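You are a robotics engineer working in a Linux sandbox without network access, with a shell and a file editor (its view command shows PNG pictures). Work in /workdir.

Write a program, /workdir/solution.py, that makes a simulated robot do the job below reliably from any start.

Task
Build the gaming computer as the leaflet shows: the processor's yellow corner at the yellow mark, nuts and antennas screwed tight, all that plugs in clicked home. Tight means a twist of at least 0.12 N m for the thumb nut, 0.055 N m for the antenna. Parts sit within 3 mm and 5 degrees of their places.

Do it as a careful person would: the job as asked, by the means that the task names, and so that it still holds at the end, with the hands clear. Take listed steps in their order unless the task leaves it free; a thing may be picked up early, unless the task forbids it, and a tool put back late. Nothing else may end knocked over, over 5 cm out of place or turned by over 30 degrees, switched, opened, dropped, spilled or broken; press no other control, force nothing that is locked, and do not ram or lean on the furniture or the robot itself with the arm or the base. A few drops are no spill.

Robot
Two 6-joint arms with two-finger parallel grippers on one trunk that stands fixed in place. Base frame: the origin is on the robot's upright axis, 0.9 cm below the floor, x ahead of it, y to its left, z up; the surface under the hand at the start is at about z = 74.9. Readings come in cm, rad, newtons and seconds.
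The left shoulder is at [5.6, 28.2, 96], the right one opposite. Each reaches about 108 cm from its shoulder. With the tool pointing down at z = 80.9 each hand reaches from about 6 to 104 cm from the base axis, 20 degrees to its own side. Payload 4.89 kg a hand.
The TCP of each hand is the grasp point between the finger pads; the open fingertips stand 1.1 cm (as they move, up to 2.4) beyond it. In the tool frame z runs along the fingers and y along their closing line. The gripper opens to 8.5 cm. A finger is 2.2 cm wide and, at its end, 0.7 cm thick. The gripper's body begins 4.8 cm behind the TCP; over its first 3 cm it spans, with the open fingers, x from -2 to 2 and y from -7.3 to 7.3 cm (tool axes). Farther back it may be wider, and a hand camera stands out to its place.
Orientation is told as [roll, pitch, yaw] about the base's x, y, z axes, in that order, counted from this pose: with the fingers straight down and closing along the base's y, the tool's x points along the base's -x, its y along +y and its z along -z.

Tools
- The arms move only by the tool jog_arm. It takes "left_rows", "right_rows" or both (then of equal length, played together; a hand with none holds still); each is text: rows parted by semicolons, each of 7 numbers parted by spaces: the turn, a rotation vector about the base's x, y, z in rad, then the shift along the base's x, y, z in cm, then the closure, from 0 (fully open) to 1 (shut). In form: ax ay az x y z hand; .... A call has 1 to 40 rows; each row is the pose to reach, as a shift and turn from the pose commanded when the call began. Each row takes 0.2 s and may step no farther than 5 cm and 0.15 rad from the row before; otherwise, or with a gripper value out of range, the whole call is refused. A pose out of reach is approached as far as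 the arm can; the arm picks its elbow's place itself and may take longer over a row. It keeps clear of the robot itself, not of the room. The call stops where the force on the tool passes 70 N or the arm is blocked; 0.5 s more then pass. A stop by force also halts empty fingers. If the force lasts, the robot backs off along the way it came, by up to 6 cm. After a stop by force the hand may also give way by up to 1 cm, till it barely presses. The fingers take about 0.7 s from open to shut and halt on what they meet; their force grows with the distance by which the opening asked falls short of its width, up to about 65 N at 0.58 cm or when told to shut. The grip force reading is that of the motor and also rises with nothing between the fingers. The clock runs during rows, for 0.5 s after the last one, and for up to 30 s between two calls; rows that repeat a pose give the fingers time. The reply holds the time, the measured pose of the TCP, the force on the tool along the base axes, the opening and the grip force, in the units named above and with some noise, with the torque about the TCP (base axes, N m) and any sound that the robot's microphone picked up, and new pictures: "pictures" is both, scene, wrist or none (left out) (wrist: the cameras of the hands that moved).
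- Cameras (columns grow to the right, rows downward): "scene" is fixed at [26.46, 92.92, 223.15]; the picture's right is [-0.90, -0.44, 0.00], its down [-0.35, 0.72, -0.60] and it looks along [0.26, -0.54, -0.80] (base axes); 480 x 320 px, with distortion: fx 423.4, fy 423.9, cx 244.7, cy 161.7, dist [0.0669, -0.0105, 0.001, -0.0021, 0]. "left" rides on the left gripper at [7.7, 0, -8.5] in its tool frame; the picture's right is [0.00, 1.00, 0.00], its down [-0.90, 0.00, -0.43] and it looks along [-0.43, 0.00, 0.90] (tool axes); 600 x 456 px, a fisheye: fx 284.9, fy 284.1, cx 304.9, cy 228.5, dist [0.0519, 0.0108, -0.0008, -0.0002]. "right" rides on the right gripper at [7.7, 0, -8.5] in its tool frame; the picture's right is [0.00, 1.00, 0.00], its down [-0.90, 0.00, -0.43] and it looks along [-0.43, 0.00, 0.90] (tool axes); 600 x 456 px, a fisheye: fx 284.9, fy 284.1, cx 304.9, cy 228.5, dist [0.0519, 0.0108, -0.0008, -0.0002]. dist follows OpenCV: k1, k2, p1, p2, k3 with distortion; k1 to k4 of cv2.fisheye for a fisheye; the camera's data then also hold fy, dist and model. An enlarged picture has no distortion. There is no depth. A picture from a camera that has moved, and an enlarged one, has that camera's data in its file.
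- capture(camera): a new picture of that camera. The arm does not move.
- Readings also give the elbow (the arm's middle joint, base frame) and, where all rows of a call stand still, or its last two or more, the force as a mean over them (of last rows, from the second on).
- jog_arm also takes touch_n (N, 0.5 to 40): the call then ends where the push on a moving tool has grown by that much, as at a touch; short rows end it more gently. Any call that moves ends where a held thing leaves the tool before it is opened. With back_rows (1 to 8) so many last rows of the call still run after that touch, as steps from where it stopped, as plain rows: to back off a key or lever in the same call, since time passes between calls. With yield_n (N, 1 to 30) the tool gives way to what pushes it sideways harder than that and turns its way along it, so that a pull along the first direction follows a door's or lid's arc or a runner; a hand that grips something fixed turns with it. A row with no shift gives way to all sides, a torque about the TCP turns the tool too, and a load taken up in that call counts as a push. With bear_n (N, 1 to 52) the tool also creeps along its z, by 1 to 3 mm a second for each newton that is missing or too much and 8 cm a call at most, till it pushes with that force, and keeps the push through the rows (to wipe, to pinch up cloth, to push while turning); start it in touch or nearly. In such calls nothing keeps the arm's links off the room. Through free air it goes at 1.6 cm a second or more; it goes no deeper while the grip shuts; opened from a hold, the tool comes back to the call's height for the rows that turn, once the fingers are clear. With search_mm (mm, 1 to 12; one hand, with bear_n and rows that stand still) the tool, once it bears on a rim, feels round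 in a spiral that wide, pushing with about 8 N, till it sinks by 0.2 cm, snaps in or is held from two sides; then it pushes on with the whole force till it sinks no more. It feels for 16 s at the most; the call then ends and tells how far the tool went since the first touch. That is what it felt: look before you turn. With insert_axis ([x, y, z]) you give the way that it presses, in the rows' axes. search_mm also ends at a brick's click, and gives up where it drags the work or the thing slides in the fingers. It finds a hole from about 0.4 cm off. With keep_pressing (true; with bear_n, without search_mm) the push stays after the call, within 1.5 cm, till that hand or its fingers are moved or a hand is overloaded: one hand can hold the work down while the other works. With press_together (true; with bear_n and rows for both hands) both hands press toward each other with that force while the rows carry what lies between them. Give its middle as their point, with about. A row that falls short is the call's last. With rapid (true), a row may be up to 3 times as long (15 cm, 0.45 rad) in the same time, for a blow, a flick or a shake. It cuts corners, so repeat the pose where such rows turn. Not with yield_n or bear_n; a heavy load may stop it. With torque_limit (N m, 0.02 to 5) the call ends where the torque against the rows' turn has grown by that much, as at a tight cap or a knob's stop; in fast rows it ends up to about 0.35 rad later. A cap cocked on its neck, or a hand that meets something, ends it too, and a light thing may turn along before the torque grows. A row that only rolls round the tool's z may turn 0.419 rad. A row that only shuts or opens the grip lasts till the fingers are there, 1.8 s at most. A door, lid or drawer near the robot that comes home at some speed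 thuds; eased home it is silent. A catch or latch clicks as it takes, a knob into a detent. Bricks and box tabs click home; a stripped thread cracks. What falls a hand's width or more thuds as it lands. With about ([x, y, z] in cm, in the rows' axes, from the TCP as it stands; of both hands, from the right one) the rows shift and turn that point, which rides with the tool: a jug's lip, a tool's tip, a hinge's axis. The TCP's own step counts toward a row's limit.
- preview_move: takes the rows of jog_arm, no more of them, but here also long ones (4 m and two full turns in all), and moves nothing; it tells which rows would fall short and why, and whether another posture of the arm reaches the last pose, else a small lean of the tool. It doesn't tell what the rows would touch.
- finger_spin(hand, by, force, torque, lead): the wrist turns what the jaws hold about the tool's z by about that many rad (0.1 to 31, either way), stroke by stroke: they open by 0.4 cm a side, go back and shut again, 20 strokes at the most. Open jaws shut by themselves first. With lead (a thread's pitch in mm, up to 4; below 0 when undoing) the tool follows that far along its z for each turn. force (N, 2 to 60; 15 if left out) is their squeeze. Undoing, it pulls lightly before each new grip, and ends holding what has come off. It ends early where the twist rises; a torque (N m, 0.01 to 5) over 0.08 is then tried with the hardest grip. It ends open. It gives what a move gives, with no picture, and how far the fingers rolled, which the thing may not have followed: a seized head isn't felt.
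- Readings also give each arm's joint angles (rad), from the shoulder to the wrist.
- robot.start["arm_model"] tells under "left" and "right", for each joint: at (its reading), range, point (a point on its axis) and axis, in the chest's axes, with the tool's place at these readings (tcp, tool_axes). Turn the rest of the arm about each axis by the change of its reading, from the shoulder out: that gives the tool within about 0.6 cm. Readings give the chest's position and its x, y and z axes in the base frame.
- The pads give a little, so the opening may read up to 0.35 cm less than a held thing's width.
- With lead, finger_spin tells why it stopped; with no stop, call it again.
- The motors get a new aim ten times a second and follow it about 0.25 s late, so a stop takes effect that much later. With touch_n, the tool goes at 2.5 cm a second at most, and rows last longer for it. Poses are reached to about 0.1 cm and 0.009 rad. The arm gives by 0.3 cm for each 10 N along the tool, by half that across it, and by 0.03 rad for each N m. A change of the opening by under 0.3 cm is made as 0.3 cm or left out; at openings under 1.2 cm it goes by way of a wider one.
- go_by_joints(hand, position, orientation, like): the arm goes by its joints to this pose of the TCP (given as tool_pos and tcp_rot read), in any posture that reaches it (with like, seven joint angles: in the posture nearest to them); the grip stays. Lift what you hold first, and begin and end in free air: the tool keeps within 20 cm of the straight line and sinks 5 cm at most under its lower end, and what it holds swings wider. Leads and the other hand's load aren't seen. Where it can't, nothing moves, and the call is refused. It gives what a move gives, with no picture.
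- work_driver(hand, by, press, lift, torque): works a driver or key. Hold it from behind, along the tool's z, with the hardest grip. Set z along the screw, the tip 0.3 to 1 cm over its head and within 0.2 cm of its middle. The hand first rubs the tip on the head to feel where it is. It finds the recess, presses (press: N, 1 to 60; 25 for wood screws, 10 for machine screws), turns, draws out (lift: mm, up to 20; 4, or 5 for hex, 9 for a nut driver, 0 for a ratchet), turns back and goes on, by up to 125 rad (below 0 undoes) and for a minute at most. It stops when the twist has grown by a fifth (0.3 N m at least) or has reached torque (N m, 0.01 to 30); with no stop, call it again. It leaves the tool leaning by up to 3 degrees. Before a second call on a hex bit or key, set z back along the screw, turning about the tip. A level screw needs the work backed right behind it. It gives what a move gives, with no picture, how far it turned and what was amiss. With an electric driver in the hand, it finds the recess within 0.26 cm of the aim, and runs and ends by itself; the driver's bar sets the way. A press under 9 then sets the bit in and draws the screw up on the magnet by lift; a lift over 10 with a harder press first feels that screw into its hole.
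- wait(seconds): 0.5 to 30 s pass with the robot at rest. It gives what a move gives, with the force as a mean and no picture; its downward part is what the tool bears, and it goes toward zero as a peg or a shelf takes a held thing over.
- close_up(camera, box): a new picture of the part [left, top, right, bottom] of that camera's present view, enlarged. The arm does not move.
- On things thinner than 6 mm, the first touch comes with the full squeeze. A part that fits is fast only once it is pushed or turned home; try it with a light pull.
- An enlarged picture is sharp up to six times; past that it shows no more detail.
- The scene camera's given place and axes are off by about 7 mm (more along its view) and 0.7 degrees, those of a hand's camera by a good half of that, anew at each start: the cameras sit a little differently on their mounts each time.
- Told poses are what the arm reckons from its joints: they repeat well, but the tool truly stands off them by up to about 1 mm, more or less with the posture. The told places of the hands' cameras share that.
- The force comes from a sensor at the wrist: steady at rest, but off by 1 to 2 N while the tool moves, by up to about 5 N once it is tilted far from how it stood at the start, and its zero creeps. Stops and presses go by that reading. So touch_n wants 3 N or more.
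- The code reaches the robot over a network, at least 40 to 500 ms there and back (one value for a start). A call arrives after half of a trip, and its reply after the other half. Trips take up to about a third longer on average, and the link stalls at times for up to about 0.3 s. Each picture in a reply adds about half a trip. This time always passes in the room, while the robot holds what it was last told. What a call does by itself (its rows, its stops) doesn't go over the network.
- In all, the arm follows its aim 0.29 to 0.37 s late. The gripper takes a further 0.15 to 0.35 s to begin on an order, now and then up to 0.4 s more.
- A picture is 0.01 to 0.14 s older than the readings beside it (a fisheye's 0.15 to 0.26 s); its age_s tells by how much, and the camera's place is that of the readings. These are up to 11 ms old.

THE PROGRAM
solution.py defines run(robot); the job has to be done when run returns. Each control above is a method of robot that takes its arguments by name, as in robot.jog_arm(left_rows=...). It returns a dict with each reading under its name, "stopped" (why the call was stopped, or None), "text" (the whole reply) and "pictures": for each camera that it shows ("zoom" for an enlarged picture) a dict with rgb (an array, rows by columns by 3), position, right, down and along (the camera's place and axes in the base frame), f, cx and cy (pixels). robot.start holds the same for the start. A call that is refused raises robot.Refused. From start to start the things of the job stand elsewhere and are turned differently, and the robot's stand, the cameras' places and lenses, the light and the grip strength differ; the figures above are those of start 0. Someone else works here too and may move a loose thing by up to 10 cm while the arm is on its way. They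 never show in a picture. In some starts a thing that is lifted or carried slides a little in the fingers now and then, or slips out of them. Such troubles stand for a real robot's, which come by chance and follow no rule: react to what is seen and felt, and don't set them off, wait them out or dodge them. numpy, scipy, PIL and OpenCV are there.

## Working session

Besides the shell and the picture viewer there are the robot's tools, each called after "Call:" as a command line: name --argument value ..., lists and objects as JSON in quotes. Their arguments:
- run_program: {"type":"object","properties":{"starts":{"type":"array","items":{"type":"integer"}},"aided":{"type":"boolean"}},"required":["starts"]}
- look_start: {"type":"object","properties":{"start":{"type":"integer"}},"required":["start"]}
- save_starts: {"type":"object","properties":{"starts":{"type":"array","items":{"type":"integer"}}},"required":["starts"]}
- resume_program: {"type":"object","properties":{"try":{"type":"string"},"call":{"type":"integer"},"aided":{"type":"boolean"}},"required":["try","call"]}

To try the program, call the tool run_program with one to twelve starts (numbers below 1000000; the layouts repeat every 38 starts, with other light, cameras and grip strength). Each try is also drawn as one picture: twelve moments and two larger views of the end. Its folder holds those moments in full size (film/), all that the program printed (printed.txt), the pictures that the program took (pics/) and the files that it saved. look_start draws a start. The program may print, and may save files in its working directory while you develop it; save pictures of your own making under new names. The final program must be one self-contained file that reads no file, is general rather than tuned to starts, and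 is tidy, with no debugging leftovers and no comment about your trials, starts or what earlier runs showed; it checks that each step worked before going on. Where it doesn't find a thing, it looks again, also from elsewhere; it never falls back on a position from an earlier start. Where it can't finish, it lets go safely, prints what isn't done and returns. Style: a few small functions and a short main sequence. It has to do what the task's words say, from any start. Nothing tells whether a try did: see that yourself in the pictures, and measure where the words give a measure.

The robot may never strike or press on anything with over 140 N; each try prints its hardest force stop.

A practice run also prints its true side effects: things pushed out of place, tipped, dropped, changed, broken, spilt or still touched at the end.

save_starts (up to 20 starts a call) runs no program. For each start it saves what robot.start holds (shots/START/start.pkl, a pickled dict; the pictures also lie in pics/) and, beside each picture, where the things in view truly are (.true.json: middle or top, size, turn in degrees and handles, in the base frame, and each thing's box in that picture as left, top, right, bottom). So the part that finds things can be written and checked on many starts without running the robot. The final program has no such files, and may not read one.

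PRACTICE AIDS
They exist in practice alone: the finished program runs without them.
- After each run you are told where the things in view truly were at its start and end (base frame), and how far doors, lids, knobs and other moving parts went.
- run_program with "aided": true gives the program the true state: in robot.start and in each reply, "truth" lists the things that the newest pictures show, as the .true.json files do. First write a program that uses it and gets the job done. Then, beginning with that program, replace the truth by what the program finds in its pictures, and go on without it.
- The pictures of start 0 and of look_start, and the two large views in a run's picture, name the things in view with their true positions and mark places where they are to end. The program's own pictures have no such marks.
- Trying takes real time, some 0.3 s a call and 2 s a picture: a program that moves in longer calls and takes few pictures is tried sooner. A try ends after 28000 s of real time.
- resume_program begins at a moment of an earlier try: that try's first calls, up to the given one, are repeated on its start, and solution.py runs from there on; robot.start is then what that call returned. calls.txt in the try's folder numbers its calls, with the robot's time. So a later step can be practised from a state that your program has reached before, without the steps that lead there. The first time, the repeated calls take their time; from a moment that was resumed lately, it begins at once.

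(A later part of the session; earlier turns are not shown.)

View /workdir/dev/m.png

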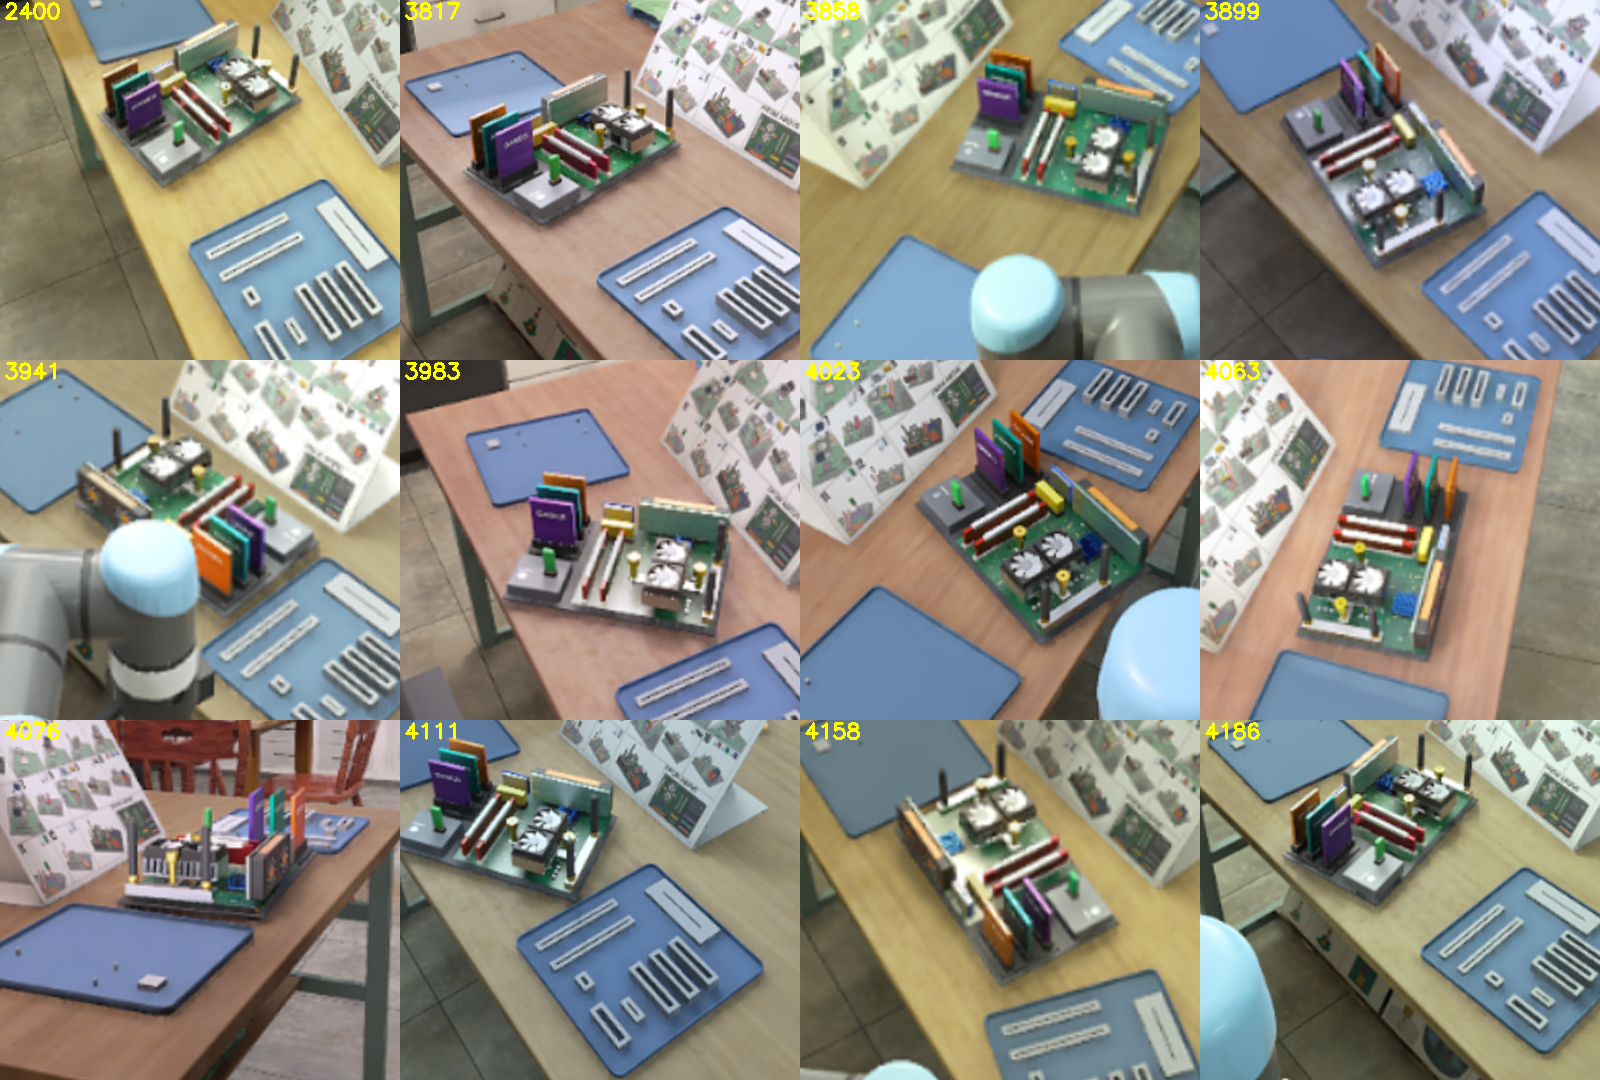

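```bash
cd /workdir && wc solution.py && ls runs | grep ^052 && ls runs/052_start4063
```

```text
  2146  13832 107595 solution.py
052_start2400
052_start3817
052_start3858
052_start3899
052_start3941
052_start3983
052_start4023
052_start4063
052_start4076
052_start4111
052_start4158
052_start4186
calls.txt
film
film.png
pics
printed.txt
solution.py
```

```bash
cd /workdir && cat runs/052_start4063/printed.txt | head -60; echo ----; head -3 runs/052_start4063/calls.txt | cut -c1-300; grep -n -i "force\b\|stopped\|blocked" runs/052_start4063/calls.txt | cut -c1-260 | head -20; echo ----; cat runs/052_start4158/printed.txt | head -60
```

```text
Trying the first fan again: the first fan is not where it was
Trying the first memory stick again: it does not go into its seat
Trying the second memory stick again: it does not go into its seat
The computer is built.
----
1 2.7 s jog_arm
2 5.1 s jog_arm
3 5.5 s close_up
----
Trying the processor again: it slipped out of the fingers
Trying the second memory stick again: it slipped out of the fingers
Trying the second memory stick again: it has slid in the fingers
The computer is built.
```

```bash
cd /workdir && python -m py_compile solution.py && echo compiles; grep -n -i "open(\|pickle\|imwrite\|truth\|debug\|\btrial\|start [0-9]\|np.load\|imread" solution.py | head; echo ----; grep -n "^import\|^from" solution.py; tail -60 solution.py; for d in runs/052_start*; do cmp -s $d/solution.py solution.py && echo -n "same "; done
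```

```text
compiles
----
7:import functools
8:import itertools
9:import statistics
10:from dataclasses import dataclass, replace
12:import cv2
13:import numpy as np
14:from scipy.optimize import least_squares
15:from scipy.spatial import ConvexHull
16:from scipy.spatial.transform import Rotation

    A fallen part that gives trouble may lean on the others of its step, so these are mounted first."""
    lost = [holder for holder in (bench.frame, *bench.trays) if holder.lost]
    alike = [other for other in bench.parts if other.holder in bench.trays and np.allclose(other.size, part.size)]
    if lost:
        refind(bench, lost[0])
    elif part.fast:
        perform(bench, part, ways_back(bench, bench.displaced()))
    elif part.lost and part.holder in bench.arms:
        lay_down(bench, part.holder)
    elif part.setbacks > 2 and not part.holder and alike:
        install(bench, alike[0])
    elif part.lost:
        locate(bench, part)
    elif part.holder is bench.frame and part.kind.torque:
        screw_tight(bench, part)
    elif part.holder is bench.frame and part.kind.clicks:
        press_home(bench, part)
    else:
        perform(bench, part, ways_to_seat(bench, part))


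def install(bench, part):
    patience, fumbles = 70, 0
    while patience >= 0 and (not part.fast or bench.displaced()):
        try:
            advance(bench, part)
            patience -= 1
        except (Trouble, bench.robot.Refused) as trouble:
            print(f"Trying the {part.name} again: {trouble}")
            fumbles = (fumbles + 1) % 5 if part.holder in bench.arms else 0
            part.lost = not part.fast and not fumbles
            part.setbacks += 1
            bench.frame.lost |= part.setbacks == 3
            patience -= getattr(trouble, "cost", 4)
    if not part.fast:
        raise Trouble(f"the {part.name} could not be mounted")


def clear_hands(bench):
    for arm in bench.arms:
        try:
            if arm.load:
                lay_down(bench, arm)
            bench.park(arm)
        except (Trouble, bench.robot.Refused) as trouble:
            print(f"Clearing the {arm.side} hand: {trouble}")


def run(robot):
    bench = Bench(robot)
    try:
        look_around(bench)
        for part in bench.parts:
            install(bench, part)
        print("The computer is built" + (", but a tray is not back in its place." if bench.displaced() else "."))
    except (Trouble, robot.Refused) as trouble:
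        mounted = [part.name for part in bench.parts if part.fast]
        print(f"Stopped: {trouble}. Not done:", ", ".join(step[0] for step in STEPS if step[0] not in mounted))
    clear_hands(bench)
same same same same same same same same same same same same 
```

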